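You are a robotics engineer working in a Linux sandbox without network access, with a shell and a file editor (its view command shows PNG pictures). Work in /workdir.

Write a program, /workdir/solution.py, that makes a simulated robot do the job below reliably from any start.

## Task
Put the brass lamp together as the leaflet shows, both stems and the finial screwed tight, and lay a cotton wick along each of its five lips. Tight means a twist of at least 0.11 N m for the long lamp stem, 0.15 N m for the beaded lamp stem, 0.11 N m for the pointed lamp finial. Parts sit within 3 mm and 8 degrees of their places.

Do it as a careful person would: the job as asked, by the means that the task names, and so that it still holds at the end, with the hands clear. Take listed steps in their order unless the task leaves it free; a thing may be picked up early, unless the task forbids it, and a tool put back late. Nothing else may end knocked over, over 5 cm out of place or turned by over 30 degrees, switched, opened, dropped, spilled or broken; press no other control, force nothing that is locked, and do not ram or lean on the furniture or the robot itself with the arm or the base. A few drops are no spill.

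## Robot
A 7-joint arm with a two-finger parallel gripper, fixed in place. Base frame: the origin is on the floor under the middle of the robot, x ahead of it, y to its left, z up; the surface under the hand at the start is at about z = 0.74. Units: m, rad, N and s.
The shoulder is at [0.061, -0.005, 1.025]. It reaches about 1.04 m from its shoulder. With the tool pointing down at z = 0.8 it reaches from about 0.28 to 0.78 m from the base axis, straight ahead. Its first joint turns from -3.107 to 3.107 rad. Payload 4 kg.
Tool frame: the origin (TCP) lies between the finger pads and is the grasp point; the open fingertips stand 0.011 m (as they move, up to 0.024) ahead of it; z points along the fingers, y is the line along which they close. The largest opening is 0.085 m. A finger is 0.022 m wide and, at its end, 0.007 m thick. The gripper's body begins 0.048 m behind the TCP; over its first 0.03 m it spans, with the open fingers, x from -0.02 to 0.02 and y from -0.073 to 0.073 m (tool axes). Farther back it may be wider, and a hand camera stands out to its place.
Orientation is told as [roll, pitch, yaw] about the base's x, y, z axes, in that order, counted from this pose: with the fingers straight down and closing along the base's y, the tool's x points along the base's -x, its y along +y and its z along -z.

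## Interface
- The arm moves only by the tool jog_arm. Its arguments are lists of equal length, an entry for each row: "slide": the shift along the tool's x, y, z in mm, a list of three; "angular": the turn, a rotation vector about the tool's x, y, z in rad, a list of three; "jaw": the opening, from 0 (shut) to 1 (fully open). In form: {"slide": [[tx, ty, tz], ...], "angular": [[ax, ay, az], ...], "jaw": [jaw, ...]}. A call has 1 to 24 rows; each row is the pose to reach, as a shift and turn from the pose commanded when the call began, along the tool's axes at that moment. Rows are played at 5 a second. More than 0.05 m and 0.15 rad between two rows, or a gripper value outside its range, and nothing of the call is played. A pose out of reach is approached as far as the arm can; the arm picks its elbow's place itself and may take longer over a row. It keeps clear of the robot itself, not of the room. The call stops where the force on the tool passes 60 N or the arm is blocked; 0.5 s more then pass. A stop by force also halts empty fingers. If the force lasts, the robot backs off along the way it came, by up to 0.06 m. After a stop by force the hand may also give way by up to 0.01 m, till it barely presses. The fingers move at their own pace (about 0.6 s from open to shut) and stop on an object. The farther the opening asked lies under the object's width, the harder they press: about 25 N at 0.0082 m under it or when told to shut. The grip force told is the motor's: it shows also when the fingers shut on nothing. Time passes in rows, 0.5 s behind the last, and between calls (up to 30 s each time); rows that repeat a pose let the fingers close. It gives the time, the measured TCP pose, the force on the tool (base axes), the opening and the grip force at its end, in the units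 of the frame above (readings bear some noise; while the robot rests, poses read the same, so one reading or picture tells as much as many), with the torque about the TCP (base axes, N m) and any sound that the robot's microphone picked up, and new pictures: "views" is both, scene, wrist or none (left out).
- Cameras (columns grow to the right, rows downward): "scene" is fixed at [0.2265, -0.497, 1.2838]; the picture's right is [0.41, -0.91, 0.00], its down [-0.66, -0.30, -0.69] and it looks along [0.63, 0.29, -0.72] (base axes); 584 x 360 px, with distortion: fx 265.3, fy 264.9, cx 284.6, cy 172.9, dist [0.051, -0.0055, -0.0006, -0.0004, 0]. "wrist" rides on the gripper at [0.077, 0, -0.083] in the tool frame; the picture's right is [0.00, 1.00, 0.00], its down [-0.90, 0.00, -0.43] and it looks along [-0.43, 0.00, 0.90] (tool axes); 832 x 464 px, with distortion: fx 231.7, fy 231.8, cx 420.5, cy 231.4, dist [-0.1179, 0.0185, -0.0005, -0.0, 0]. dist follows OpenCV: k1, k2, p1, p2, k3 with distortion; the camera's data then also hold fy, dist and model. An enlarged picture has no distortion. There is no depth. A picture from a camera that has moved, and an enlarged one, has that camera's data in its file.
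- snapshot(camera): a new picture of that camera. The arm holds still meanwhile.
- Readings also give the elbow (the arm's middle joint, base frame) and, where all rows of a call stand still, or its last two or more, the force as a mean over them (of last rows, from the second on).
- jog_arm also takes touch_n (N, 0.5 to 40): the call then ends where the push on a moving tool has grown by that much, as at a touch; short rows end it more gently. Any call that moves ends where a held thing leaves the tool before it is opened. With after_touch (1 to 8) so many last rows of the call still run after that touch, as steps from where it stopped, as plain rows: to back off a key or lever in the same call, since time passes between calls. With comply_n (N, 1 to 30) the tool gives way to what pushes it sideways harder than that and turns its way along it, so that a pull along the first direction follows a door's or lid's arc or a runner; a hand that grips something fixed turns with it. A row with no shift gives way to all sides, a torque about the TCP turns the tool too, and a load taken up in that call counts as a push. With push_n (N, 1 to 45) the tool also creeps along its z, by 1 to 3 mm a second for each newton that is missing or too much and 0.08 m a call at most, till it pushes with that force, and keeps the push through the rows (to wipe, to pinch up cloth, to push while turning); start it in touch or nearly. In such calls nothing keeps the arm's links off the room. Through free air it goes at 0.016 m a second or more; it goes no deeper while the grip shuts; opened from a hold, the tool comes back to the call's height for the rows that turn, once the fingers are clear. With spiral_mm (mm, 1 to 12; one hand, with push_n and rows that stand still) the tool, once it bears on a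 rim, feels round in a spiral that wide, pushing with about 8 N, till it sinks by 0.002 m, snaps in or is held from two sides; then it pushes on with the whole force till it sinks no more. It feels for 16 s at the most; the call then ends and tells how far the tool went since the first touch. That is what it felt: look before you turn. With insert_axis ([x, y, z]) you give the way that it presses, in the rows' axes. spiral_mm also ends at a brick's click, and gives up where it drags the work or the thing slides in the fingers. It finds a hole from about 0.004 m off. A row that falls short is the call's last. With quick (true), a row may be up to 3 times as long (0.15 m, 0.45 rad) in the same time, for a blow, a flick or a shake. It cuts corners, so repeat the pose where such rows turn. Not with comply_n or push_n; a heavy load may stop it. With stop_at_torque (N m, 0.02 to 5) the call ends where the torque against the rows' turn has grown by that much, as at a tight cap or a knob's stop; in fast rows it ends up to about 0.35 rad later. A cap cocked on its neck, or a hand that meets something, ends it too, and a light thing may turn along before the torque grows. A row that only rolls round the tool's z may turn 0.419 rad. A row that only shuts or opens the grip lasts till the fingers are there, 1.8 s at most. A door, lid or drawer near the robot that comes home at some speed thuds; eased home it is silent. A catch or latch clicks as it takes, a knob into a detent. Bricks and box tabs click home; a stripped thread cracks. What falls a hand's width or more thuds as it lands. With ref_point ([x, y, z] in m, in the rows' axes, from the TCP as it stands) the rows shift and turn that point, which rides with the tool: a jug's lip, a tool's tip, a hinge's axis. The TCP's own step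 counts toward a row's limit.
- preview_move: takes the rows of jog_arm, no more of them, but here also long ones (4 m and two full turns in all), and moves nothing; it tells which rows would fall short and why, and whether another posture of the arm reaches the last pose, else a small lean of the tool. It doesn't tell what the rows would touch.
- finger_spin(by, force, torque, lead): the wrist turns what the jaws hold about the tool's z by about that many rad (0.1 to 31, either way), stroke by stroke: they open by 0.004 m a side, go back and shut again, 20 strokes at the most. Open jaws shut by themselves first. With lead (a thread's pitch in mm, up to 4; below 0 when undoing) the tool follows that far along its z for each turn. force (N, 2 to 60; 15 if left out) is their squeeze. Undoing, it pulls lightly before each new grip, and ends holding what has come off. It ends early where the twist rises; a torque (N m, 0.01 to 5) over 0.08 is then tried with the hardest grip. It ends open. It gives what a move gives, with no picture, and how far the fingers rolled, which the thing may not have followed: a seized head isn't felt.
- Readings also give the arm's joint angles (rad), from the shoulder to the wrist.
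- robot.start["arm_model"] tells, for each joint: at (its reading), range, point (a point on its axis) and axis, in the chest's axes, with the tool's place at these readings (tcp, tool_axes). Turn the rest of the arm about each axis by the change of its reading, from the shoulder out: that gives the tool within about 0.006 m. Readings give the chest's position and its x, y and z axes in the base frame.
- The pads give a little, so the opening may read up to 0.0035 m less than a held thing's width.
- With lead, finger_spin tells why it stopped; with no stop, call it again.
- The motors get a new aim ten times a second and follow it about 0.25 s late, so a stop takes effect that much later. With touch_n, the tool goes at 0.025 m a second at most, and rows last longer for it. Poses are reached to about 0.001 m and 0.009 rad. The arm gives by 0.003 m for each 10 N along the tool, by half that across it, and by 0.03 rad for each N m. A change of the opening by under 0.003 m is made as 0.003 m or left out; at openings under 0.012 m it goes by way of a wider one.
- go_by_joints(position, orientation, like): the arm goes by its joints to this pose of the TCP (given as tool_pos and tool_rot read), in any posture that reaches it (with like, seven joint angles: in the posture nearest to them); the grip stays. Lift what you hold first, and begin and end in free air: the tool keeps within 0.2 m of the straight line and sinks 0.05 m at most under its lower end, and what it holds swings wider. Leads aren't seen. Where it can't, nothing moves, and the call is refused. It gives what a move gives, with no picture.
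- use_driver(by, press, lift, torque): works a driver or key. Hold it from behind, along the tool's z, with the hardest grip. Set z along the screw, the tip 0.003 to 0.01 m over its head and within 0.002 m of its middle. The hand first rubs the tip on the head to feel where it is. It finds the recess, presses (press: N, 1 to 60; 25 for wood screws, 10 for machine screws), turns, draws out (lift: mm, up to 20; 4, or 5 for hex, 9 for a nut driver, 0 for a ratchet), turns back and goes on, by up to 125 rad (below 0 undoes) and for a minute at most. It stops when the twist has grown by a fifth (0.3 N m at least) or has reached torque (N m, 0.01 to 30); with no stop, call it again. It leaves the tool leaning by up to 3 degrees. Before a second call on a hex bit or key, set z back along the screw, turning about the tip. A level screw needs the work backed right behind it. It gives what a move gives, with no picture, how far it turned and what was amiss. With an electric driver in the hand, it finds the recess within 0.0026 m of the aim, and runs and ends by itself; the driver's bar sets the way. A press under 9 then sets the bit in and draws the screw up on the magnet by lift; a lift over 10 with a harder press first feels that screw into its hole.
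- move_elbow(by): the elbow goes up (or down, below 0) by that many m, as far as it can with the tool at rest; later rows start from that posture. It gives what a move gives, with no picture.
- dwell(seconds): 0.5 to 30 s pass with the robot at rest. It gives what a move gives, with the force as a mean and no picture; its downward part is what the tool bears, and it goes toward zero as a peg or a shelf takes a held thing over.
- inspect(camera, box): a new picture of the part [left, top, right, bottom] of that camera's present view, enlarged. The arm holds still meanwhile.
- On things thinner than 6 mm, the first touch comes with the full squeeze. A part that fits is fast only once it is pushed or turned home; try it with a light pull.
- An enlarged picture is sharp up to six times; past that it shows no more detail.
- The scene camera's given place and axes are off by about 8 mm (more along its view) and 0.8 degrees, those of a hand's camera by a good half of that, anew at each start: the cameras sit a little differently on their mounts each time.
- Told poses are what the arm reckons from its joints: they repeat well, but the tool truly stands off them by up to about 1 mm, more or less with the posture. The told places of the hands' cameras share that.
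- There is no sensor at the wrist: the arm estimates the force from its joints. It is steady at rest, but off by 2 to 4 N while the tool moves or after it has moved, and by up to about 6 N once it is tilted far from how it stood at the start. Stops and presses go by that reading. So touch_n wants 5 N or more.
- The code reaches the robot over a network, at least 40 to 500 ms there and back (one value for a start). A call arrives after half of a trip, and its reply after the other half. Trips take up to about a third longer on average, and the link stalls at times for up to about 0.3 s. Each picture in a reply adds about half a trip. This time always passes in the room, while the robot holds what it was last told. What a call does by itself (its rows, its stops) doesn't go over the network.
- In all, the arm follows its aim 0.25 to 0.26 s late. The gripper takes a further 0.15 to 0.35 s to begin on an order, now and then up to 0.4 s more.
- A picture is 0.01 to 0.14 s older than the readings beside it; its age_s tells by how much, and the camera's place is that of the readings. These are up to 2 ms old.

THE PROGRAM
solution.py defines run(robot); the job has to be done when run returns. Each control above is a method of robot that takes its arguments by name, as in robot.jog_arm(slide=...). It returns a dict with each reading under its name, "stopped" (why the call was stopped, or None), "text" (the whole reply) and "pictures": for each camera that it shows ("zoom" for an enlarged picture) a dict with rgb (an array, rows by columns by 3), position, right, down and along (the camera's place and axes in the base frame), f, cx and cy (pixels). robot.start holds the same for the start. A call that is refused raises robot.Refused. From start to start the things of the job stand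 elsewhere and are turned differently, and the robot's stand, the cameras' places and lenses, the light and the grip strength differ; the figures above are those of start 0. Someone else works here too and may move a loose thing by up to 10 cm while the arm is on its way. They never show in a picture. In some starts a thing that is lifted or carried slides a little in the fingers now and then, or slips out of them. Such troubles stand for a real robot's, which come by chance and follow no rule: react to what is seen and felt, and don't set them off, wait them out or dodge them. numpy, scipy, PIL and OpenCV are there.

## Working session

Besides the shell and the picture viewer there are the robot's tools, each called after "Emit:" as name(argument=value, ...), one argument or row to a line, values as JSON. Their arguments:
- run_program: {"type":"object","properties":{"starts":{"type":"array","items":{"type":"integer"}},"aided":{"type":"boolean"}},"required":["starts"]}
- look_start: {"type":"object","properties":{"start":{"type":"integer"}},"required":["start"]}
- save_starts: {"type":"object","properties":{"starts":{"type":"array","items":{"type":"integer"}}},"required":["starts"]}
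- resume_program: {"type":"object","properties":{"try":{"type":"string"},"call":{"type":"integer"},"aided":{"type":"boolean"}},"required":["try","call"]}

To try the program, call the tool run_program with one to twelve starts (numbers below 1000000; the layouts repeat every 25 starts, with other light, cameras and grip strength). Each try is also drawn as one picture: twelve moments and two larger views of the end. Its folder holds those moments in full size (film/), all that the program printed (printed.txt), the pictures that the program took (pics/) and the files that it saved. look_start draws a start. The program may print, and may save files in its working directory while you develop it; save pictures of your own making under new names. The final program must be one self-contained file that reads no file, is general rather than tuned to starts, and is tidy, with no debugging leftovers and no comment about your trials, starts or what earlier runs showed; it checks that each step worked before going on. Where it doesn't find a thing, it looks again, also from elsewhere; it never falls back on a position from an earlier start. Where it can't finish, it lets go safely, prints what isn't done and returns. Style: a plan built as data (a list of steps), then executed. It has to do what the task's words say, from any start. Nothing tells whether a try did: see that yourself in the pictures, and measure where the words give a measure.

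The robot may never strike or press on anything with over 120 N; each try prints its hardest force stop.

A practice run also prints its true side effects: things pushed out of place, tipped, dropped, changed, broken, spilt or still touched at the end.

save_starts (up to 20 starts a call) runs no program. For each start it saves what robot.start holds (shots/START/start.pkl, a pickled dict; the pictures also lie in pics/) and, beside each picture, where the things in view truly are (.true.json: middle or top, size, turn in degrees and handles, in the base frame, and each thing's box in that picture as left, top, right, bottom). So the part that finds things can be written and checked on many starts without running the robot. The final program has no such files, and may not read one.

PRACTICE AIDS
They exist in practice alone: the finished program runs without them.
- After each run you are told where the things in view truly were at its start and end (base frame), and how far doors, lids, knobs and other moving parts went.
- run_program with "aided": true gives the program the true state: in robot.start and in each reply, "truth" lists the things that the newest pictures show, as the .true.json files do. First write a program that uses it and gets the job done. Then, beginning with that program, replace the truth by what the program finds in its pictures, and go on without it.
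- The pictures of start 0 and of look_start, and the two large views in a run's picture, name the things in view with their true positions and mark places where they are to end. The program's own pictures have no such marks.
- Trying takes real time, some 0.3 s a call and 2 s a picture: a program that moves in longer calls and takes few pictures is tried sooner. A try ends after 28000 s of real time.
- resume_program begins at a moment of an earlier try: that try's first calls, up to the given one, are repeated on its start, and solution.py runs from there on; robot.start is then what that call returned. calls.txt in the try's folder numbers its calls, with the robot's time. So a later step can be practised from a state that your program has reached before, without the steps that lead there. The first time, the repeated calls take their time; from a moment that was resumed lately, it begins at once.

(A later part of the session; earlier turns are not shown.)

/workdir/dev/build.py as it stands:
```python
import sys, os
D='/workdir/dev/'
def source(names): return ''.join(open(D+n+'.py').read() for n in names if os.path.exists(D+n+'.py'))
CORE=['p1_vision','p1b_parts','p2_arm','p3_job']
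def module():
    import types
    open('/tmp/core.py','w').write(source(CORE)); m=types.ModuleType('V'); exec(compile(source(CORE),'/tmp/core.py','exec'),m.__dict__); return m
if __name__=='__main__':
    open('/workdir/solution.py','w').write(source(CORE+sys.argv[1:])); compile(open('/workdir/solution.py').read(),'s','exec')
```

```bash
cd /workdir; sed -n 1,300p dev/p1_vision.py
```

```text
import copy
import itertools
from collections import deque, namedtuple

import cv2
import numpy as np
from scipy.ndimage import gaussian_filter1d
from scipy.spatial import ConvexHull, cKDTree
from scipy.spatial.transform import Rotation

MM = 0.001
UP = np.array([0.0, 0.0, 1.0])
TABLE = 0.74
LYING = 0.7
FINGERS_DOWN = np.diag([-1.0, 1.0, -1.0])


# ---------------------------------------------------------------- geometry

def turn(vector):
    return cv2.Rodrigues(np.asarray(vector, float))[0]


def turn_vector(matrix):
    return Rotation.from_matrix(matrix).as_rotvec()


def unit(v):
    return v / np.maximum(np.linalg.norm(v, axis=-1, keepdims=True), 1e-12)


def turn_onto(a, b):
    """The smallest rotation that takes direction a to direction b."""
    cross = np.cross(a, b)
    if np.linalg.norm(cross) < 1e-9 and a @ b < 0:
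        return turn(np.pi * unit(np.cross(a, [0.6, 0.8, 0.0])))
    return turn(unit(cross) * np.arctan2(np.linalg.norm(cross), a @ b))


def wrap(angle, period=2 * np.pi):
    return (angle + period / 2) % period - period / 2


def heading(angle):
    return np.array([np.cos(angle), np.sin(angle), 0.0])


def flat(v):
    return np.array([v[0], v[1], 0.0])


def crossing(eye, point, other_eye, other_point):
    """Where the ray from the eye through the point comes nearest to the other ray."""
    shares = np.linalg.lstsq(np.c_[point - eye, other_eye - other_point], other_eye - eye, rcond=None)[0]
    return eye + shares[0] * (point - eye)


class Pose:
    def __init__(self, p, R=None):
        self.p = np.array(p, float)
        self.R = np.eye(3) if R is None else np.array(R, float)

    def __matmul__(self, other):
        return Pose(self.p + self.R @ other.p, self.R @ other.R)

    def inverse(self):
        return Pose(-self.R.T @ self.p, self.R.T)

    def apply(self, points):
        return np.asarray(points) @ self.R.T + self.p

    def shifted(self, shift):
        return Pose(self.p + shift, self.R)

    @property
    def axis(self):
        return self.R[:, 2]

    @property
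    def tilt(self):
        return np.arccos(np.clip(self.R[2, 2], -1, 1))

    @property
    def yaw(self):
        return np.arctan2(self.R[1, 0], self.R[0, 0])


def finger_reach(width):
    """How far the fingertips stand ahead of the TCP at this opening."""
    link = 57.15 * MM
    return 24 * MM - link + np.sqrt(link ** 2 - (width / 2 - 6 * MM) ** 2)


# ---------------------------------------------------------------- shapes

class Turned:
    """A turned body: (radius, height) in mm from its underside outward and up, with its sharp creases."""
    CELL = 0.2 * MM
    period = 0.0

    def __init__(self, profile, creases=(), colour='brass'):
        self.profile = np.array(profile, float) * MM
        self.creases, self.colour = set(creases), colour
        self.radius, self.height = self.profile.max(0)
        solid = np.zeros((int(self.height / self.CELL) + 3, int(self.radius / self.CELL) + 3), np.uint8)
        cv2.fillPoly(solid, [np.round(self.profile / self.CELL).astype(np.int32)], 1)
        self.solid = cv2.erode(solid, np.ones((5, 5), np.uint8))
        self.middle = UP * self.CELL * np.average(np.arange(len(solid)), weights=solid @ np.arange(solid.shape[1]))
        a = np.linspace(0, 2 * np.pi, 20, endpoint=False)
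        rings = [np.c_[r * np.cos(a), r * np.sin(a), np.full(len(a), z)] for r, z in self.profile]
        self.patches = [np.vstack(pair) for pair in zip(rings, rings[1:])]

    def stances(self):
        """The poses in which the body can rest on the plane z = 0, with its middle over the origin."""
        section = np.vstack([self.profile, self.profile * [-1, 1]])
        hull = ConvexHull(section)
        for (a, b), (out, up, level) in zip(section[hull.simplices], hull.equations):
            share = (self.middle[::2] - a) @ (b - a) / ((b - a) @ (b - a))
            if out > -1e-6 and up < 0.9 and 0 < share < 1 and np.linalg.norm(b - a) > 6 * MM:
                R = turn_onto(np.array([out, 0, up]), -UP)
                pose = Pose(-flat(R @ self.middle) - level * UP, R)
                count = 1 if abs(out) < 1e-6 else 24
                yield from (Pose([0, 0, 0], turn(UP * 2 * np.pi * k / count)) @ pose for k in range(count))

    def hides(self, points, eye):
        """Which points (body frame) the body covers from the eye."""
        ray = unit(eye - points)
        steps = np.arange(1 * MM, np.hypot(2 * self.radius, self.height), 1 * MM)
        nearest = -np.sum((points - [0, 0, self.height / 2]) * ray, 1)
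        begin = np.maximum(nearest - np.hypot(self.radius, self.height / 2), 0)
        q = points[:, None] + ray[:, None] * (begin[:, None] + steps)[..., None]
        i = np.round(q[..., 2] / self.CELL).astype(int)
        j = np.round(np.hypot(q[..., 0], q[..., 1]) / self.CELL).astype(int)
        within = (i >= 0) & (i < self.solid.shape[0]) & (j < self.solid.shape[1])
        return (self.solid[i * within, j * within] * within).any(1)

    def contour(self, eye):
        """Points and tangents (body frame) of the edges that show from the eye."""
        rz, reach, side = self.profile, np.hypot(eye[0], eye[1]), np.arctan2(eye[1], eye[0])
        along = np.diff(rz, axis=0)
        normal = unit(np.c_[along[:, 1], -along[:, 0]])
        points, tangents = [], []

        def facing(k, angles):
            return normal[k, 0] * (reach * np.cos(angles - side) - rz[k, 0]) + normal[k, 1] * (eye[2] - rz[k, 1]) > 0

        for k in range(1, len(rz) - 1):
            r, z = rz[k]
            if r < 2.5 * MM or along[k - 1, 0] * along[k, 1] - along[k - 1, 1] * along[k, 0] <= 0:
                continue
            angles = np.linspace(0, 2 * np.pi, int(16 + r / (0.45 * MM)), endpoint=False)
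            below, above = facing(k - 1, angles), facing(k, angles)
            a = angles[below | above if k in self.creases else below != above]
            points.append(np.c_[r * np.cos(a), r * np.sin(a), np.full(len(a), z)])
            tangents.append(np.c_[-np.sin(a), np.cos(a), np.zeros(len(a))])
        for k in range(len(along)):
            count = int(np.linalg.norm(along[k]) / (1.8 * MM))
            if count == 0 or normal[k, 0] < 0.1:
                continue
            cosine = (normal[k, 0] * rz[k, 0] - normal[k, 1] * (eye[2] - rz[k, 1])) / (normal[k, 0] * reach + 1e-12)
            if abs(cosine) > 0.98:
                continue
            r, z = (rz[k] + along[k] * (np.arange(count)[:, None] + 0.5) / count).T
            for a in side + np.arccos(cosine) * np.array([-1, 1]):
                points.append(np.c_[r * np.cos(a), r * np.sin(a), z])
                tangents.append(np.tile(unit(along[k, 0] * heading(a) + along[k, 1] * UP), (count, 1)))
        points, tangents = np.vstack(points), np.vstack(tangents)
        shown = ~self.hides(points, eye)
        return points[shown], tangents[shown]


class Star:
    """A lipped bowl round a turned hub; its rim is (degrees from a lip, radius, height) in mm, a lip along x."""
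    colour = 'brass'
    period = 2 * np.pi / 5

    def __init__(self, rim, hub):
        self.table, self.hub = np.array(rim, float).T * [[np.pi / 180], [MM], [MM]], hub
        self.rim = self.rim_at(np.linspace(0, 2 * np.pi, 240, endpoint=False))
        self.radius, self.height, self.middle = self.table[1].max(), hub.height, hub.middle
        corners = self.rim[::4]
        self.patches = hub.patches + [np.array([[0, 0, 0], a, b]) for a, b in zip(corners, np.roll(corners, 1, 0))]

    def rim_at(self, angles):
        r, z = (np.interp(np.abs(wrap(angles, self.period)), self.table[0], row) for row in self.table[1:])
        return np.c_[r * np.cos(angles), r * np.sin(angles), z]

    def stances(self):
        return (Pose([0, 0, 0], turn(UP * self.period * k / 12)) for k in range(12))

    def hides(self, points, eye):
        rise = eye[2] - points[:, 2]
        share = (self.rim[:, 2].mean() - points[:, 2]) / np.where(np.abs(rise) < 1e-6, 1e-6, rise)
        x, y, _ = (points + (eye - points) * share[:, None]).T
        covered = np.hypot(x, y) < np.hypot(*self.rim_at(np.arctan2(y, x)).T[:2]) + 2 * MM
        return self.hub.hides(points, eye) | (covered & (share > 0) & (share < 1) & ((points[:, 2] < 1 * MM) | (rise < 0)))

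    def contour(self, eye):
        points, tangents = self.hub.contour(eye)
        shown, clear = ~self.hides(points, eye), ~self.hub.hides(self.rim, eye)
        along = unit(np.roll(self.rim, -1, 0) - np.roll(self.rim, 1, 0))
        return np.vstack([points[shown], self.rim[clear]]), np.vstack([tangents[shown], along[clear]])


class Stack:
    """Shapes, each at its pose, that stand as one thing."""
    colour = 'brass'

    def __init__(self, members):
        self.members = list(members)
        self.period = max(shape.period for shape, _ in self.members)
        self.patches = [pose.apply(patch) for shape, pose in self.members for patch in shape.patches]
        self.radius = max(shape.radius for shape, _ in self.members)
        self.height = np.vstack(self.patches)[:, 2].max()
        self.middle = UP * self.height / 2

    def stances(self):
        count = 12 if self.period else 1
        return (Pose([0, 0, 0], turn(UP * self.period * k / count)) for k in range(count))

    def hides(self, points, eye):
        return screened(points, eye, self.members)

    def contour(self, eye):
        points, tangents = [], []
        for k, (shape, pose) in enumerate(self.members):
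            p, t = shape.contour(pose.inverse().apply(eye))
            shown = ~screened(pose.apply(p), eye, self.members[:k] + self.members[k + 1:])
            points.append(pose.apply(p[shown]))
            tangents.append(t[shown] @ pose.R.T)
        return np.vstack(points), np.vstack(tangents)


def screened(points, eye, screens):
    """Which points are covered from the eye by any of the (shape, pose) screens."""
    covered = np.zeros(len(points), bool)
    for shape, pose in screens:
        back = pose.inverse()
        covered |= shape.hides(back.apply(points), back.apply(eye))
    return covered


# ---------------------------------------------------------------- pictures

class View:
    """A picture with its camera; hand and width tell where the fingers are, grey what the colour cast is."""

    def __init__(self, picture, hand=None, width=0.085, grey=(1, 1, 1)):
        u, _, vt = np.linalg.svd(np.c_[picture['right'], picture['down'], picture['along']])
        self.camera = self.told = Pose(picture['position'], u @ vt)
        self.hand, self.width = hand, width
        self.distance = max(self.camera.p[2] - TABLE, 0.1)
        self.focal = np.array([picture['f'], picture.get('fy', picture['f'])])
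        self.centre = np.array([picture['cx'], picture['cy']])
        self.dist = np.array(picture.get('dist', np.zeros(5)), float)
        self.rgb = picture['rgb']
        self.size = np.array(self.rgb.shape[1::-1])
        self.colours = cv2.GaussianBlur((self.rgb / np.array(grey)).astype(np.float32), (0, 0), 0.7)
        self.maps = {}
        r, g, b = cv2.split(self.colours)
        self.channels = cv2.merge([0.2 * (r + g + b), g - b, r - g])
        self.grain = 1.0 + np.median(np.linalg.norm(self.channels[::4, 1::4] - self.channels[::4, ::4][:, :len(self.channels[0, 1::4])], axis=2))

    def project(self, points):
        q = (np.asarray(points) - self.camera.p) @ self.camera.R
        depth = np.maximum(q[..., 2], 1e-3)
        x, y = q[..., 0] / depth, q[..., 1] / depth
        k1, k2, p1, p2, _ = self.dist
        r2 = np.minimum(x * x + y * y, 9.0)
        gain = 1 + k1 * r2 + k2 * r2 * r2
        return np.stack([x * gain + 2 * p1 * x * y + p2 * (r2 + 2 * x * x),
                         y * gain + p1 * (r2 + 2 * y * y) + 2 * p2 * x * y], -1) * self.focal + self.centre

    def on_plane(self, pixels, z):
        """Where the pixels' rays meet the level z."""
        K = np.array([[self.focal[0], 0, self.centre[0]], [0, self.focal[1], self.centre[1]], [0, 0, 1]])
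        xy = cv2.undistortPointsIter(np.asarray(pixels, float).reshape(-1, 1, 2), K, self.dist, None, None, (3, 30, 1e-6))
        rays = np.c_[xy[:, 0], np.ones(len(xy))] @ self.camera.R.T
        return self.camera.p + rays * (z - self.camera.p[2]) / np.minimum(rays[:, 2:], -1e-3)

    def scale(self, point):
        """Pixels per metre near the point."""
        return self.focal[0] / np.linalg.norm(point - self.camera.p)

    def shows(self, points, margin=4):
        """Which points lie in the picture and are not behind the gripper."""
        pixels = self.project(points)
        shown = np.all((pixels > margin) & (pixels < self.size - margin), axis=-1)
        shown &= (points - self.camera.p) @ self.camera.axis > 0.02
        if self.hand is not None:
            to_hand = self.hand.inverse()
            q, eye, tip = to_hand.apply(points), to_hand.apply(self.camera.p), finger_reach(self.width)
            for x in (12 * MM, 0.0, -12 * MM):
                share = (eye[0] - x) / np.maximum(eye[0] - q[:, 0], 1e-6)
                _, y, z = (eye + (q - eye) * share[:, None]).T
                beyond = np.abs(y) - self.width / 2
                finger = (z < tip + 1.5 * MM) & (beyond > -0.4 * MM) & (beyond < 9 * MM + 0.9 * (tip - z))
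                gap = np.interp(z, [-50 * MM, tip - 42 * MM], [5 * MM, self.width / 2 + 2 * MM])
                knuckle = (z < tip - 42 * MM) & (np.abs(y) > gap) & (np.abs(y) < 0.08)
                shown &= ~((share < 1) & (finger | knuckle))
```

```bash
cd /workdir; sed -n 300,560p dev/p1_vision.py
```

```text
                shown &= ~((share < 1) & (finger | knuckle))
        return shown

    def likeness(self, colour):
        """How much each pixel looks like brass or like a strip of cotton, from 0 to 1."""
        if colour not in self.maps:
            r, g, b = cv2.split(self.colours)
            yellow = (g - b) / (g + 10)
            if colour == 'brass':
                hue = (g - b) / (np.maximum(r - b, 0) + 10)
                glare = 0.6 * (np.minimum(r, g) > 240)
                like = np.maximum.reduce([(yellow - 0.3) / 0.2, (hue - 0.55) / 0.15 * (yellow > 0.15), glare])
            else:
                pale = np.minimum(r, b)
                size = min(5 + 2 * int(12 * MM * self.focal[0] / self.distance), 151)
                ground = cv2.medianBlur(np.minimum(pale, 255).astype(np.uint8), size)
                like = np.minimum(((pale - ground) / (pale + 25) - 0.08) / 0.12, (0.33 - np.abs(r - b) / (r + 10)) / 0.12)
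            self.maps[colour] = np.clip(like, 0, 1).astype(np.float32)
        return self.maps[colour]

    def slopes(self, pixels, normals, span, colour):
        """Strength of the colour change across each edge point, every half pixel within the span."""
        channels = self.channels if colour == 'brass' else np.float32(25 * self.grain) * self.likeness(colour)
        steps = np.arange(-span - 1, span + 1.01, 0.5)
        sideways = np.c_[-normals[:, 1], normals[:, 0]]
        total = 0
        for aside in (-1.5, 0.0, 1.5):
            q = (pixels[:, None] + sideways[:, None] * aside + normals[:, None] * steps[:, None]).astype(np.float32)
            total = total + np.atleast_3d(cv2.remap(channels, q, None, cv2.INTER_LINEAR, borderMode=cv2.BORDER_REPLICATE))
        return steps[1:-1], np.linalg.norm(total[:, 2:] - total[:, :-2], axis=2) / 3

    def edges(self, pixels, normals, span, colour='brass'):
        """For each point the distance along its normal to the likeliest edge, and a weight from 0 to 1."""
        steps, slope = self.slopes(pixels, normals, span, colour)
        inner = slope[:, 1:-1]
        peaks = (inner >= slope[:, 2:]) & (inner > slope[:, :-2])
        merit = np.sqrt(inner) * np.exp(-0.5 * (steps[1:-1] / (0.6 * span)) ** 2) * peaks
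        best, rows = merit.argmax(1) + 1, np.arange(len(pixels))
        before, at, after = slope[rows, best - 1], slope[rows, best], slope[rows, best + 1]
        offset = steps[best] + np.clip(0.25 * (before - after) / np.minimum(before - 2 * at + after, -1e-6), -0.5, 0.5)
        return offset, np.clip(at / self.grain - 1, 0, 2) / 2 * peaks.any(1)


# ---------------------------------------------------------------- fitting shapes to pictures

def outline(view, shape, pose, screens=()):
    """The shape's edge points (body frame) that the view can show, with their pixels and normals."""
    points, tangents = shape.contour(pose.inverse().apply(view.camera.p))
    world = pose.apply(points)
    shown = view.shows(world) & ~screened(world, view.camera.p, screens)
    points, tangents = points[shown], tangents[shown]
    pixels = view.project(pose.apply(points))
    along = unit(view.project(pose.apply(points + 0.2 * MM * tangents)) - pixels)
    return points, pixels, np.c_[along[:, 1], -along[:, 0]]


def nudged(pose, change, pivot):
    """The pose shifted by change[:3] and turned by change[3:] about its pivot (body frame)."""
    R = turn(change[3:]) @ pose.R
    return Pose(pose.apply(pivot) + change[:3] - R @ pivot, R)


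def solve_step(slopes, misses, weights, offset, spread, softness):
    """A robust Gauss-Newton step; offset is the way gone from the prior, spread its standard deviation."""
    step, prior = np.zeros(len(spread)), 1 / np.maximum(spread, 1e-7) ** 2
    for _ in range(5):
        w = weights / (1 + ((misses - slopes @ step) / softness) ** 2) ** 2 / (4 + softness ** 2)
        step = np.linalg.solve(slopes.T @ (slopes * w[:, None]) + np.diag(prior), slopes.T @ (w * misses) - prior * offset)
    return step


Fit = namedtuple('Fit', 'pose quality count')
FAIR, SURE = 0.5, 0.75


def fit(views, shape, pose, spread, search=2 * MM, screens=(), pivot=None, axes=np.eye(3)):
    """Draws the shape's edges onto those of the views. Quality is the share of them that is found there.

    Spread tells how far the pose may shift along the axes and turn about them, round the pivot."""
    pivot = shape.middle if pivot is None else pivot
    spread, change, basis = np.array(spread, float), np.zeros(6), np.kron(np.eye(2), axes)
    scale = views[0].scale(pose.p)
    finest = max(1.5, (0.35 * MM if shape.colour == 'brass' else 1.2 * MM) * scale)
    widest = max(finest, search * scale)
    for span in [widest] + [s for s in widest * 0.6 ** np.arange(8) if s > finest] + [finest] * 2:
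        slopes, misses, weights = [], [], []
        now = nudged(pose, basis @ change, pivot)
        for view in views:
            points, pixels, normals = outline(view, shape, now, screens)
            if len(points) < 8:
                continue
            miss, weight = view.edges(pixels, normals, span, shape.colour)
            moved = [view.project(nudged(pose, basis @ (change + 1e-5 * e), pivot).apply(points)) for e in np.eye(6)]
            slopes.append(np.array([np.sum((m - pixels) * normals, 1) for m in moved]).T / 1e-5)
            misses.append(miss)
            weights.append(weight)
        if not slopes:
            return Fit(pose, 0.0, 0)
        slopes, misses, weights = np.vstack(slopes), np.concatenate(misses), np.concatenate(weights)
        step = solve_step(slopes, misses, weights, change, spread, span / 2)
        change += step
    found = weights * (np.abs(misses - slopes @ step) < 0.5 * finest)
    return Fit(nudged(pose, basis @ change, pivot), found.sum() / max(len(found), 40), len(found))


def best_of(fits, enough=SURE):
    """The best of the fits, which are worked out only until one is plainly right."""
    best = None
    for one in fits:
        best = one if best is None or one.quality > best.quality else best
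        if best.quality > enough:
            break
    return best


def calibrate(views, shape, pose, mount):
    """The camera's true place on its mount, from views of one upright thing, and that thing's fit in each."""
    spread = np.array([10 * MM] * 3 + [0.02] * 3 + [20 * MM] * 3)
    change = np.zeros(9)

    def state(c):
        return mount @ Pose(c[:3], turn(c[3:6])), pose.shifted(c[6:])

    seen = []
    for view, own in views:
        points, pixels, normals = outline(view, shape, own)
        miss, weight = view.edges(pixels, normals, 2.0)
        seen.append((copy.copy(view), points @ own.R.T, pixels + normals * miss[:, None], normals, weight))

    def misses(c):
        trial_mount, trial_pose = state(c)
        out = []
        for view, points, pixels, normals, _ in seen:
            view.camera = view.told @ trial_mount
            out.append(np.sum((pixels - view.project(points + trial_pose.p)) * normals, 1))
        return np.concatenate(out)

    weights = np.concatenate([s[4] for s in seen])
    for softness in (30, 10, 3, 1.5, 1, 1):
        miss = misses(change)
        slopes = np.array([miss - misses(change + 1e-5 * e) for e in np.eye(9)]).T / 1e-5
        change += solve_step(slopes, miss, weights, change, spread, softness)
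    return state(change)


def silhouette(view, shape, pose, zoom, margin):
    """The shape's filled picture at that zoom, and the view's pixel at its corner."""
    polygons = [view.project(pose.apply(patch)) * zoom for patch in shape.patches]
    corner = np.floor(np.vstack(polygons).min(0)) - margin
    size = np.minimum(np.vstack(polygons).max(0) - corner + margin + 2, 900).astype(int)
    mask = np.zeros(size[::-1], np.uint8)
    for polygon in polygons:
        cv2.fillConvexPoly(mask, cv2.convexHull(np.round((polygon - corner) * 16).astype(np.int32)), 1, cv2.LINE_8, 4)
    return mask, corner


def overlap(view, shape, pose, reach):
    """Slides the shape's silhouette over the picture's colours; gives the best score (1 at most) and pose."""
    middle = pose.apply(shape.middle)
    zoom = min(2.0, np.clip(45 / shape.radius, 700, 1800) / view.scale(middle))
    band, slack = (int(np.ceil(d * zoom * view.scale(middle))) for d in (4 * MM, reach))
    inside, corner = silhouette(view, shape, pose, zoom, band)
    around = cv2.dilate(inside, cv2.getStructuringElement(cv2.MORPH_ELLIPSE, (2 * band + 1,) * 2)) - inside
    template = (inside / max(inside.sum(), 1) - around / max(around.sum(), 1)).astype(np.float32)
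    size = tuple(int(n) + 2 * slack for n in inside.shape[::-1])
    region = cv2.warpAffine(view.likeness(shape.colour), np.c_[np.eye(2) * zoom, slack - corner], size, borderValue=0.4)
    _, score, _, best = cv2.minMaxLoc(cv2.matchTemplate(region, template, cv2.TM_CCORR))
    moved = view.on_plane(view.project(middle) + (np.array(best) - slack) / zoom, middle[2])[0]
    return score, pose.shifted(moved - middle)


def blobs(view, colour, level):
    """Points at that level for each patch of the colour that is of a size with the lamp's parts."""
    mask = (view.likeness(colour) > 0.5).astype(np.uint8)
    if colour == 'brass':
        mask = cv2.morphologyEx(cv2.morphologyEx(mask, cv2.MORPH_CLOSE, np.ones((3, 3))), cv2.MORPH_OPEN, np.ones((3, 3)))
    count, labels = cv2.connectedComponents(mask)
    for label in np.flatnonzero(np.bincount(labels.ravel(), minlength=count)[1:] >= 15) + 1:
        pixels = np.argwhere(labels == label)[:, ::-1]
        points = view.on_plane(pixels[::1 + len(pixels) // 300], level)
        width, length = sorted(cv2.minAreaRect(points[:, :2].astype(np.float32))[1])
        sized = 15 * MM < width and length < 0.4 if colour == 'brass' else width < 14 * MM and 30 * MM < length < 60 * MM
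        if sized and view.shows(points).mean() > 0.6:
            yield points


def triangulated(shape, near, pose, far, other):
    """Poses that agree with what each of two views makes of the shape: by its middle, and by its two ends."""
    middle, low, high = (crossing(near.camera.p, pose.apply(point), far.camera.p, other.apply(point))
                         for point in (shape.middle, 0 * UP, shape.height * UP))
    R = turn_onto(pose.axis, unit(high - low)) @ pose.R
    poses = [pose.shifted(middle - pose.apply(shape.middle)), Pose((low + high - R[:, 2] * shape.height) / 2, R)]
    return poses[::-1] if pose.tilt > LYING else poses[:1]


def levelled(views, shape, found, screens=()):
    """The fit made plumb, if it nearly is and the pictures bear that out."""
    if found.pose.tilt > 0.05:
        return found
    start = nudged(found.pose, np.r_[0, 0, 0, turn_vector(turn_onto(found.pose.axis, UP))], shape.middle)
    plumb = fit(views, shape, start, [4 * MM] * 3 + [0, 0, 0.2], 1 * MM, screens)
    return plumb if plumb.quality > found.quality - 0.08 else found


def raised_to(level, view, shape, pose):
    """The pose, brought toward the camera by as much as the shape would otherwise reach below the level."""
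    sunk = max(level - pose.apply(np.vstack(shape.patches))[:, 2].min(), 0)
    ray = view.camera.p - pose.apply(shape.middle)
    return pose.shifted(ray * sunk / ray[2])


def locate(view, shape, pose, reach, screens=()):
    """The fit of a thing that rests somewhere within reach of the pose, level or askew."""
    def fitted(start):
        return fit([view], shape, start, [4 * MM] * 3 + [0.1, 0.1, 0.2], 2.5 * MM, screens)

    def variants(pose):
        if pose.tilt > LYING:
            yield from (pose.shifted(slide * pose.axis) for slide in (4 * MM, -4 * MM))
            turns = [slope * unit(np.cross(pose.axis, UP)) for slope in (0.15, -0.15, 0.35, -0.35)] + [0.1 * UP, -0.1 * UP]
        else:
            turns = [0.25 * heading(k * np.pi / 4) for k in range(8) if shape.radius > shape.height]
        rises = [np.r_[rise * MM * UP, 0, 0, 0] for rise in (4, -4, 8, 12, -8, 16)]
        for change in rises + [np.r_[4 * MM * UP, one] for one in turns]:
            yield overlap(view, shape, nudged(pose, change, shape.middle), 8 * MM)[1]

    slid = overlap(view, shape, overlap(view, shape, pose, reach)[1], 3 * MM)[1]
    found = best_of(map(fitted, itertools.chain([slid, pose], variants(slid))))
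    if pose.tilt > LYING and 0.2 < found.quality < 0.6:
        found = best_of(itertools.chain([found], map(fitted, variants(found.pose))))
    return levelled([view], shape, found, screens)


def guesses(view, shape, points):
    """The shape's likeliest stances on the patch of colour at these points, with their scores, best first."""
    pixel, reach = view.project(points.mean(0)), np.ptp(points, axis=0).max() / 2 + 5 * MM
    ground, best = points[0, 2] - (3 * MM if shape.colour == 'cotton' else 11 * MM), {}
    lengthwise = np.linalg.svd(points - points.mean(0), full_matrices=False)[2][0] * (shape.colour == 'brass')
    for stance in shape.stances():
        pose = stance.shifted(flat(view.on_plane(pixel, ground + stance.apply(shape.middle)[2])[0]) + ground * UP)
        score, pose = overlap(view, shape, pose, min(reach, 0.08))
        kind = round(stance.tilt, 2), stance.axis @ lengthwise > 0.01
        best[kind] = max(best.get(kind, (-1, None)), (score, pose), key=lambda guess: guess[0])
    return sorted((overlap(view, shape, pose, 4 * MM) for _, pose in best.values()), key=lambda guess: -guess[0])


def twist(view, shape, pose):
    """How plainly the cord's strands show along it: the share of its shading that repeats at their spacing."""
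    along = np.arange(3 * MM, shape.height - 3 * MM, 0.4 * MM)
    pixels = view.project(pose.apply(along[:, None] * UP)).astype(np.float32)
    shade = np.log(cv2.remap(view.colours, pixels[None], None, cv2.INTER_LINEAR)[0].sum(1) + 20)
    shade -= gaussian_filter1d(shade, 6)
    waves = np.exp(2j * np.pi * along / (np.arange(5.5, 7.0, 0.1)[:, None] * MM))
    return 2 * np.max(np.abs(waves @ shade / len(along))) ** 2 / (shade.var() + 0.01 ** 2)


def believed(view, shape, found):
    return found.quality > FAIR and (shape.colour == 'brass' or twist(view, shape, found.pose) > 0.28)
```

```bash
cd /workdir; python3 dev/build.py dbg; cat dev/dbg.py | head -130; cat dev/ev.sh; cat dev/ws.py
```

```text
# ================= DEBUG TAIL (not part of the final program)
import time as _time, pickle as _pickle, sys as _sys
np.set_printoptions(suppress=True, precision=2, linewidth=200)
_LOG = open('dbg.txt', 'w'); _N = [0]; _TRUTH = {}; _JOB = [None]; _VIEWS = []
_NAMES = {'lamp': 'lamp foot', 'long stem': 'long lamp stem', 'ring': 'lamp ring', 'beaded stem': 'beaded lamp stem', 'dish': 'round drip dish', 'bowl': 'star oil bowl', 'finial': 'pointed lamp finial'}
def _log(*a): print(f'[{_N[0]}]', *a, file=_LOG, flush=True)
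def _shape_name(s): return next((k for k, v in globals().items() if v is s and k.isupper()), 'LAMP%d' % len(getattr(s, 'members', [])))
_LAST = {}; _REL = [None]; _T0 = [0]
def _watch(n, r):
    job = _JOB[0]; T = [t for t in r.get('truth', []) if 'centre' in t]
    if job is None or not T: return
    hand = Pose(r['tool_pos'], Rotation.from_euler('xyz', r['tool_rot']).as_matrix() @ FINGERS_DOWN) if 'tool_pos' in r else job.arm.hand
    near = None
    if job.held:
        key = _NAMES.get(job.held, 'cotton wick'); c = [t for t in T if t['name'] == key]
        if c and job.arm.opening == 0 and r.get('width', 0) < job.arm.width + 0.003:
            near = min(c, key=lambda t: np.linalg.norm(hand.p - t['centre'])); rel = hand.inverse().apply(near['centre']) * 1000
            if _REL[0] is None or np.linalg.norm(rel - _REL[0]) > 2.0:
                _log('   INHAND' if _REL[0] is None else '   SLID', key, rel, 'tilt', near.get('tilt'), 'by', rel - (rel if _REL[0] is None else _REL[0]), 'z %.0f' % (hand.p[2] * 1000), 'dt %.1f' % (job.arm.reply['t'] - _T0[0])); _REL[0] = rel
    else: _REL[0] = None; _T0[0] = r.get('t', _T0[0])
    for t in T:
        if t['name'] == 'cotton wick' or 'napkin' in t['name']: continue
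        c = np.array(t['centre']); old = _LAST.get(t['name']); _LAST[t['name']] = None if t is near else c
        if old is not None and t is not near and np.linalg.norm(c - old) > 0.008: _log('   MOVED', t['name'], old * 1000, c * 1000, 'tilt', t.get('tilt'), 'hand', hand.p * 1000)
class _Spy:
    def __init__(self, robot): self._r = robot; self.start = robot.start; self.Refused = robot.Refused
    def __getattr__(self, n):
        f = getattr(self._r, n)
        def g(**k):
            r = f(**k); _N[0] += 1
            if n in ('snapshot', 'inspect'):
                _TRUTH.clear(); _TRUTH['all'] = r.get('truth', [])
            _watch(n, r)
            if r.get('stopped') or n == 'finger_spin' or 'out of reach' in r['text'] or 'sound' in r['text']:
                _log(n, 'STOP', str(r.get('stopped'))[:70], {a: r[a] for a in r if a in ('t', 'tool_pos', 'width', 'wrist_force', 'fingers rolled', 'strokes', 'sound', 'sounds')}, ('REACH ' + ' | '.join(l[:260] for l in r['text'].splitlines() if 'reach' in l) + str(r['joint angles']) + str(r['elbow']) + str(r['tool_rot'])) if 'out of reach' in r['text'] else '')
            return r
        return g
def _draw(view, shape, pose, screens=()):
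    im = view.rgb.copy(); p, px, n = outline(view, shape, pose, screens)
    if len(p):
        sp = max(1.5, (0.35 if shape.colour == 'brass' else 1.2) * MM * view.scale(pose.p)); d, w = view.edges(px, n, sp, shape.colour)
        for q, dd, ww in zip(px, d, w): cv2.circle(im, (int(q[0] * 16), int(q[1] * 16)), 20, (0, 255, 255) if abs(dd) < sp / 2 and ww > 0.3 else (255, 0, 255), -1, cv2.LINE_AA, 4)
    return im
_fit0 = fit; _FITS = []
def fit(views, shape, pose, spread, search=2 * MM, screens=(), *a, **k):
    f = _fit0(views, shape, pose, spread, search, screens, *a, **k); _FITS.append((f, views[0], shape, screens)); return f
def _report(tag):
    if not _FITS: return
    f, view, shape, screens = max(_FITS, key=lambda e: (e[0].quality - 0.35) * e[0].count); n = len(_FITS); _FITS.clear()
    mid = f.pose.apply(UP * shape.height / 2) if not isinstance(shape, Stack) else f.pose.apply(UP * 0.025)
    T = [t for t in _TRUTH.get('all', []) if 'centre' in t]
    t = min(T, key=lambda t: np.linalg.norm(mid - t['centre'])) if T else None
    _log(f'{tag} {_shape_name(shape)} q{f.quality:.2f} n{f.count} x{n}', f.pose.p * 1000, 'tilt %.1f' % np.degrees(f.pose.tilt), *((t['name'].split()[-1], (mid - t['centre']) * 1000, t.get('tilt')) if t else ()))
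    cv2.imwrite(f'd{_N[0]:03d}_{tag}.jpg', _draw(view, shape, f.pose, screens)[::-1, ::-1, ::-1])
def _wrap(cls, name, after=None):
    f = getattr(cls, name)
    def g(self, *a, **k):
        _FITS.clear()
        try: return f(self, *a, **k)
        except Trouble as e: _log('TROUBLE', name, e); raise
        finally:
            _report(name)
            if after: after(self)
    setattr(cls, name, g)
for _n in ('identify', 'sight', 'measure', 'sight_lamp'):
    if hasattr(Job, _n): _wrap(Job, _n)
_wrap(Job, 'check_hold', lambda j: j.held and _log('   hold', j.hold.p * 1000, 'axis', j.hold.axis * 57.3, 'w', j.arm.width))
_on0 = Job.on_stud
def _on(self, name):
    r = _on0(self, name); _report('on_stud'); _log('   on_stud', name, None if r is None else r.p * 1000); return r
Job.on_stud = _on
_settle0 = Arm.settle
def _settle(self, goal, *a):
    n = _N[0]; _settle0(self, goal, *a); m = self.hand.inverse() @ goal
    if np.linalg.norm(m.p) > 0.7 * MM: _log('settle', _N[0] - n, m.p * 1000, turn_vector(m.R) * 57.3)
Arm.settle = _settle
def _state(job): return dict(shapes={k: ([(_shape_name(s), p.p, p.R) for s, p in v.members] if isinstance(v, Stack) else _shape_name(v)) for k, v in job.shapes.items()}, places={k: (v.p, v.R) for k, v in job.places.items()}, mount=(job.arm.mount.p, job.arm.mount.R), table=job.table, back=job.back, laid=job.laid, call=_N[0], start={k: v for k, v in job.robot.start.items() if k != 'truth'})
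def _step(k, text, step):
    def g(job, *a):
        _JOB[0] = job; _log('=====', k, text, 't', job.arm.reply['t'], 'cpu %.0f' % _time.process_time(), 'q', np.array(job.arm.reply['joint angles']))
        if not job.held: _pickle.dump(_state(job), open(f'state{k}.pkl', 'wb'))
        try: step(job, *a)
        except Trouble as e: _log('TROUBLE', text, e); raise
        if k == 1: _log('mount', job.arm.mount.p * 1000, turn_vector(job.arm.mount.R) * 57.3, job.places['lamp'].p * 1000)
        if k == 0: _log({n: (p.p * 1000).round().tolist() for n, p in job.places.items()})
        _pickle.dump(_state(job), open(f'state{k + 1}.pkl', 'wb'))
    return g
PLAN = [(t, _step(k, t, s), a) for k, (t, s, a) in enumerate(PLAN)]
_run0 = run
def run(robot):
    import io, contextlib
    out = io.StringIO()
    with contextlib.redirect_stdout(out): _run0(_Spy(robot))
    lines = out.getvalue().splitlines(); _log('END', lines); print(len(lines), 'troubles;', lines[-1][:90] if lines else '')
_jaws0 = Arm.jaws
def _jaws(self, o):
    _jaws0(self, o); _log('   jaws %.1f -> %.1f' % (o * 1000, self.width * 1000), self.hand.p * 1000)
Arm.jaws = _jaws
_in0 = Job.in_lip
def _true_off(job, number):
    lip = job.lip(number); T = _TRUTH.get('all', [])
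    foot = [t for t in T if t['name'] == 'star oil bowl']; W = [np.array(t['centre']) for t in T if t['name'] == 'cotton wick']
    if not W: return None
    w = min(W, key=lambda w: np.linalg.norm(w - lip.p)); return lip.inverse().apply(w) * 1000
def _in(self, number):
    r = _in0(self, number); _report('in_lip')
    _log('wick', number, *((r.apply(WICK.middle) * 1000, r.axis * 57.3) if r is not None else ('NONE',)), 'true', _true_off(self, number)); return r
Job.in_lip = _in
if hasattr(Job, 'check_wick_hold'):
    _cw0 = Job.check_wick_hold
    def _cw(self):
        _FITS.clear(); h0 = self.hold; b = self.hold.apply(WICK.middle) * 1000; r = _cw0(self); v = _FITS[0][1]; _pickle.dump(dict(rgb=v.rgb, cam=(v.camera.p, v.camera.R), focal=v.focal, centre=v.centre, hand=(v.hand.p, v.hand.R), width=v.width, grey=self.arm.grey, distance=v.distance, hold=(h0.p, h0.R)), open(f'hold{_N[0]}.pkl', 'wb')); _report('wickhold'); r = r or self.hold
        _log('   wickhold', b, r.apply(WICK.middle) * 1000, r.axis * 57.3)
    Job.check_wick_hold = _cw
_lg0 = Job.let_go
def _lg(self, gap):
    if self.held.startswith('wick') and self.arm.hand.p[2] > 0.95:
        n = min(range(5), key=lambda n: np.linalg.norm(self.lip(n).p - self.arm.hand.p)); rel = self.lip(n).inverse() @ self.arm.hand @ self.hold
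        _log('RELEASE', n, rel.apply(WICK.middle) * 1000, rel.axis * 57.3, 'roll %.1f' % (57.3 * self.arm.hand.R[2, 1]))
    _lg0(self, gap)
Job.let_go = _lg
#!/bin/bash
# events of runs
for r in "$@"; do echo "--- $r"; grep -E "\] wick [0-9]|TROUBLE|SLID|MOVED|INJECT|left the|REACH" /workdir/runs/$r/dbg.txt | grep -v injected | awk '{k=$1 " " $2; if ($2=="TROUBLE" && k==last) next; last=k; print}' | sed -E 's/ +/ /g; s/stopped in row//; s/; the commanded pose.*//; s/\[ /[/g; s/(\.[0-9])[0-9]/\1/g' | cut -c1-${W:-130}; done
import sys,re,numpy as np
num=lambda s:[float(x) for x in re.findall(r'-?\d+\.?\d*',s)]
for r in sys.argv[1:]:
    rel={};first={};last={};n={}
    for l in open(f'/workdir/runs/{r}/dbg.txt'):
        m=re.match(r'\[\d+\] RELEASE (\d) (.*)',l)
        if m: rel[int(m[1])]=num(m[2]); first.pop(int(m[1]),0)
        m=re.match(r'\[\d+\] wick (\d) (\[.*)',l)
        if m: v=num(m[2]); first.setdefault(int(m[1]),v); last[int(m[1])]=v
    print(r[4:],' | '.join('%d: r%4.1f,%4.1f f%4.1f,%4.1f e%4.1f,%4.1f,%2.0f'%(k,*rel.get(k,[9,9])[:2],*first[k][:2],*last[k][:2],last[k][4]) for k in (2,3,1,4,0) if k in last))
```

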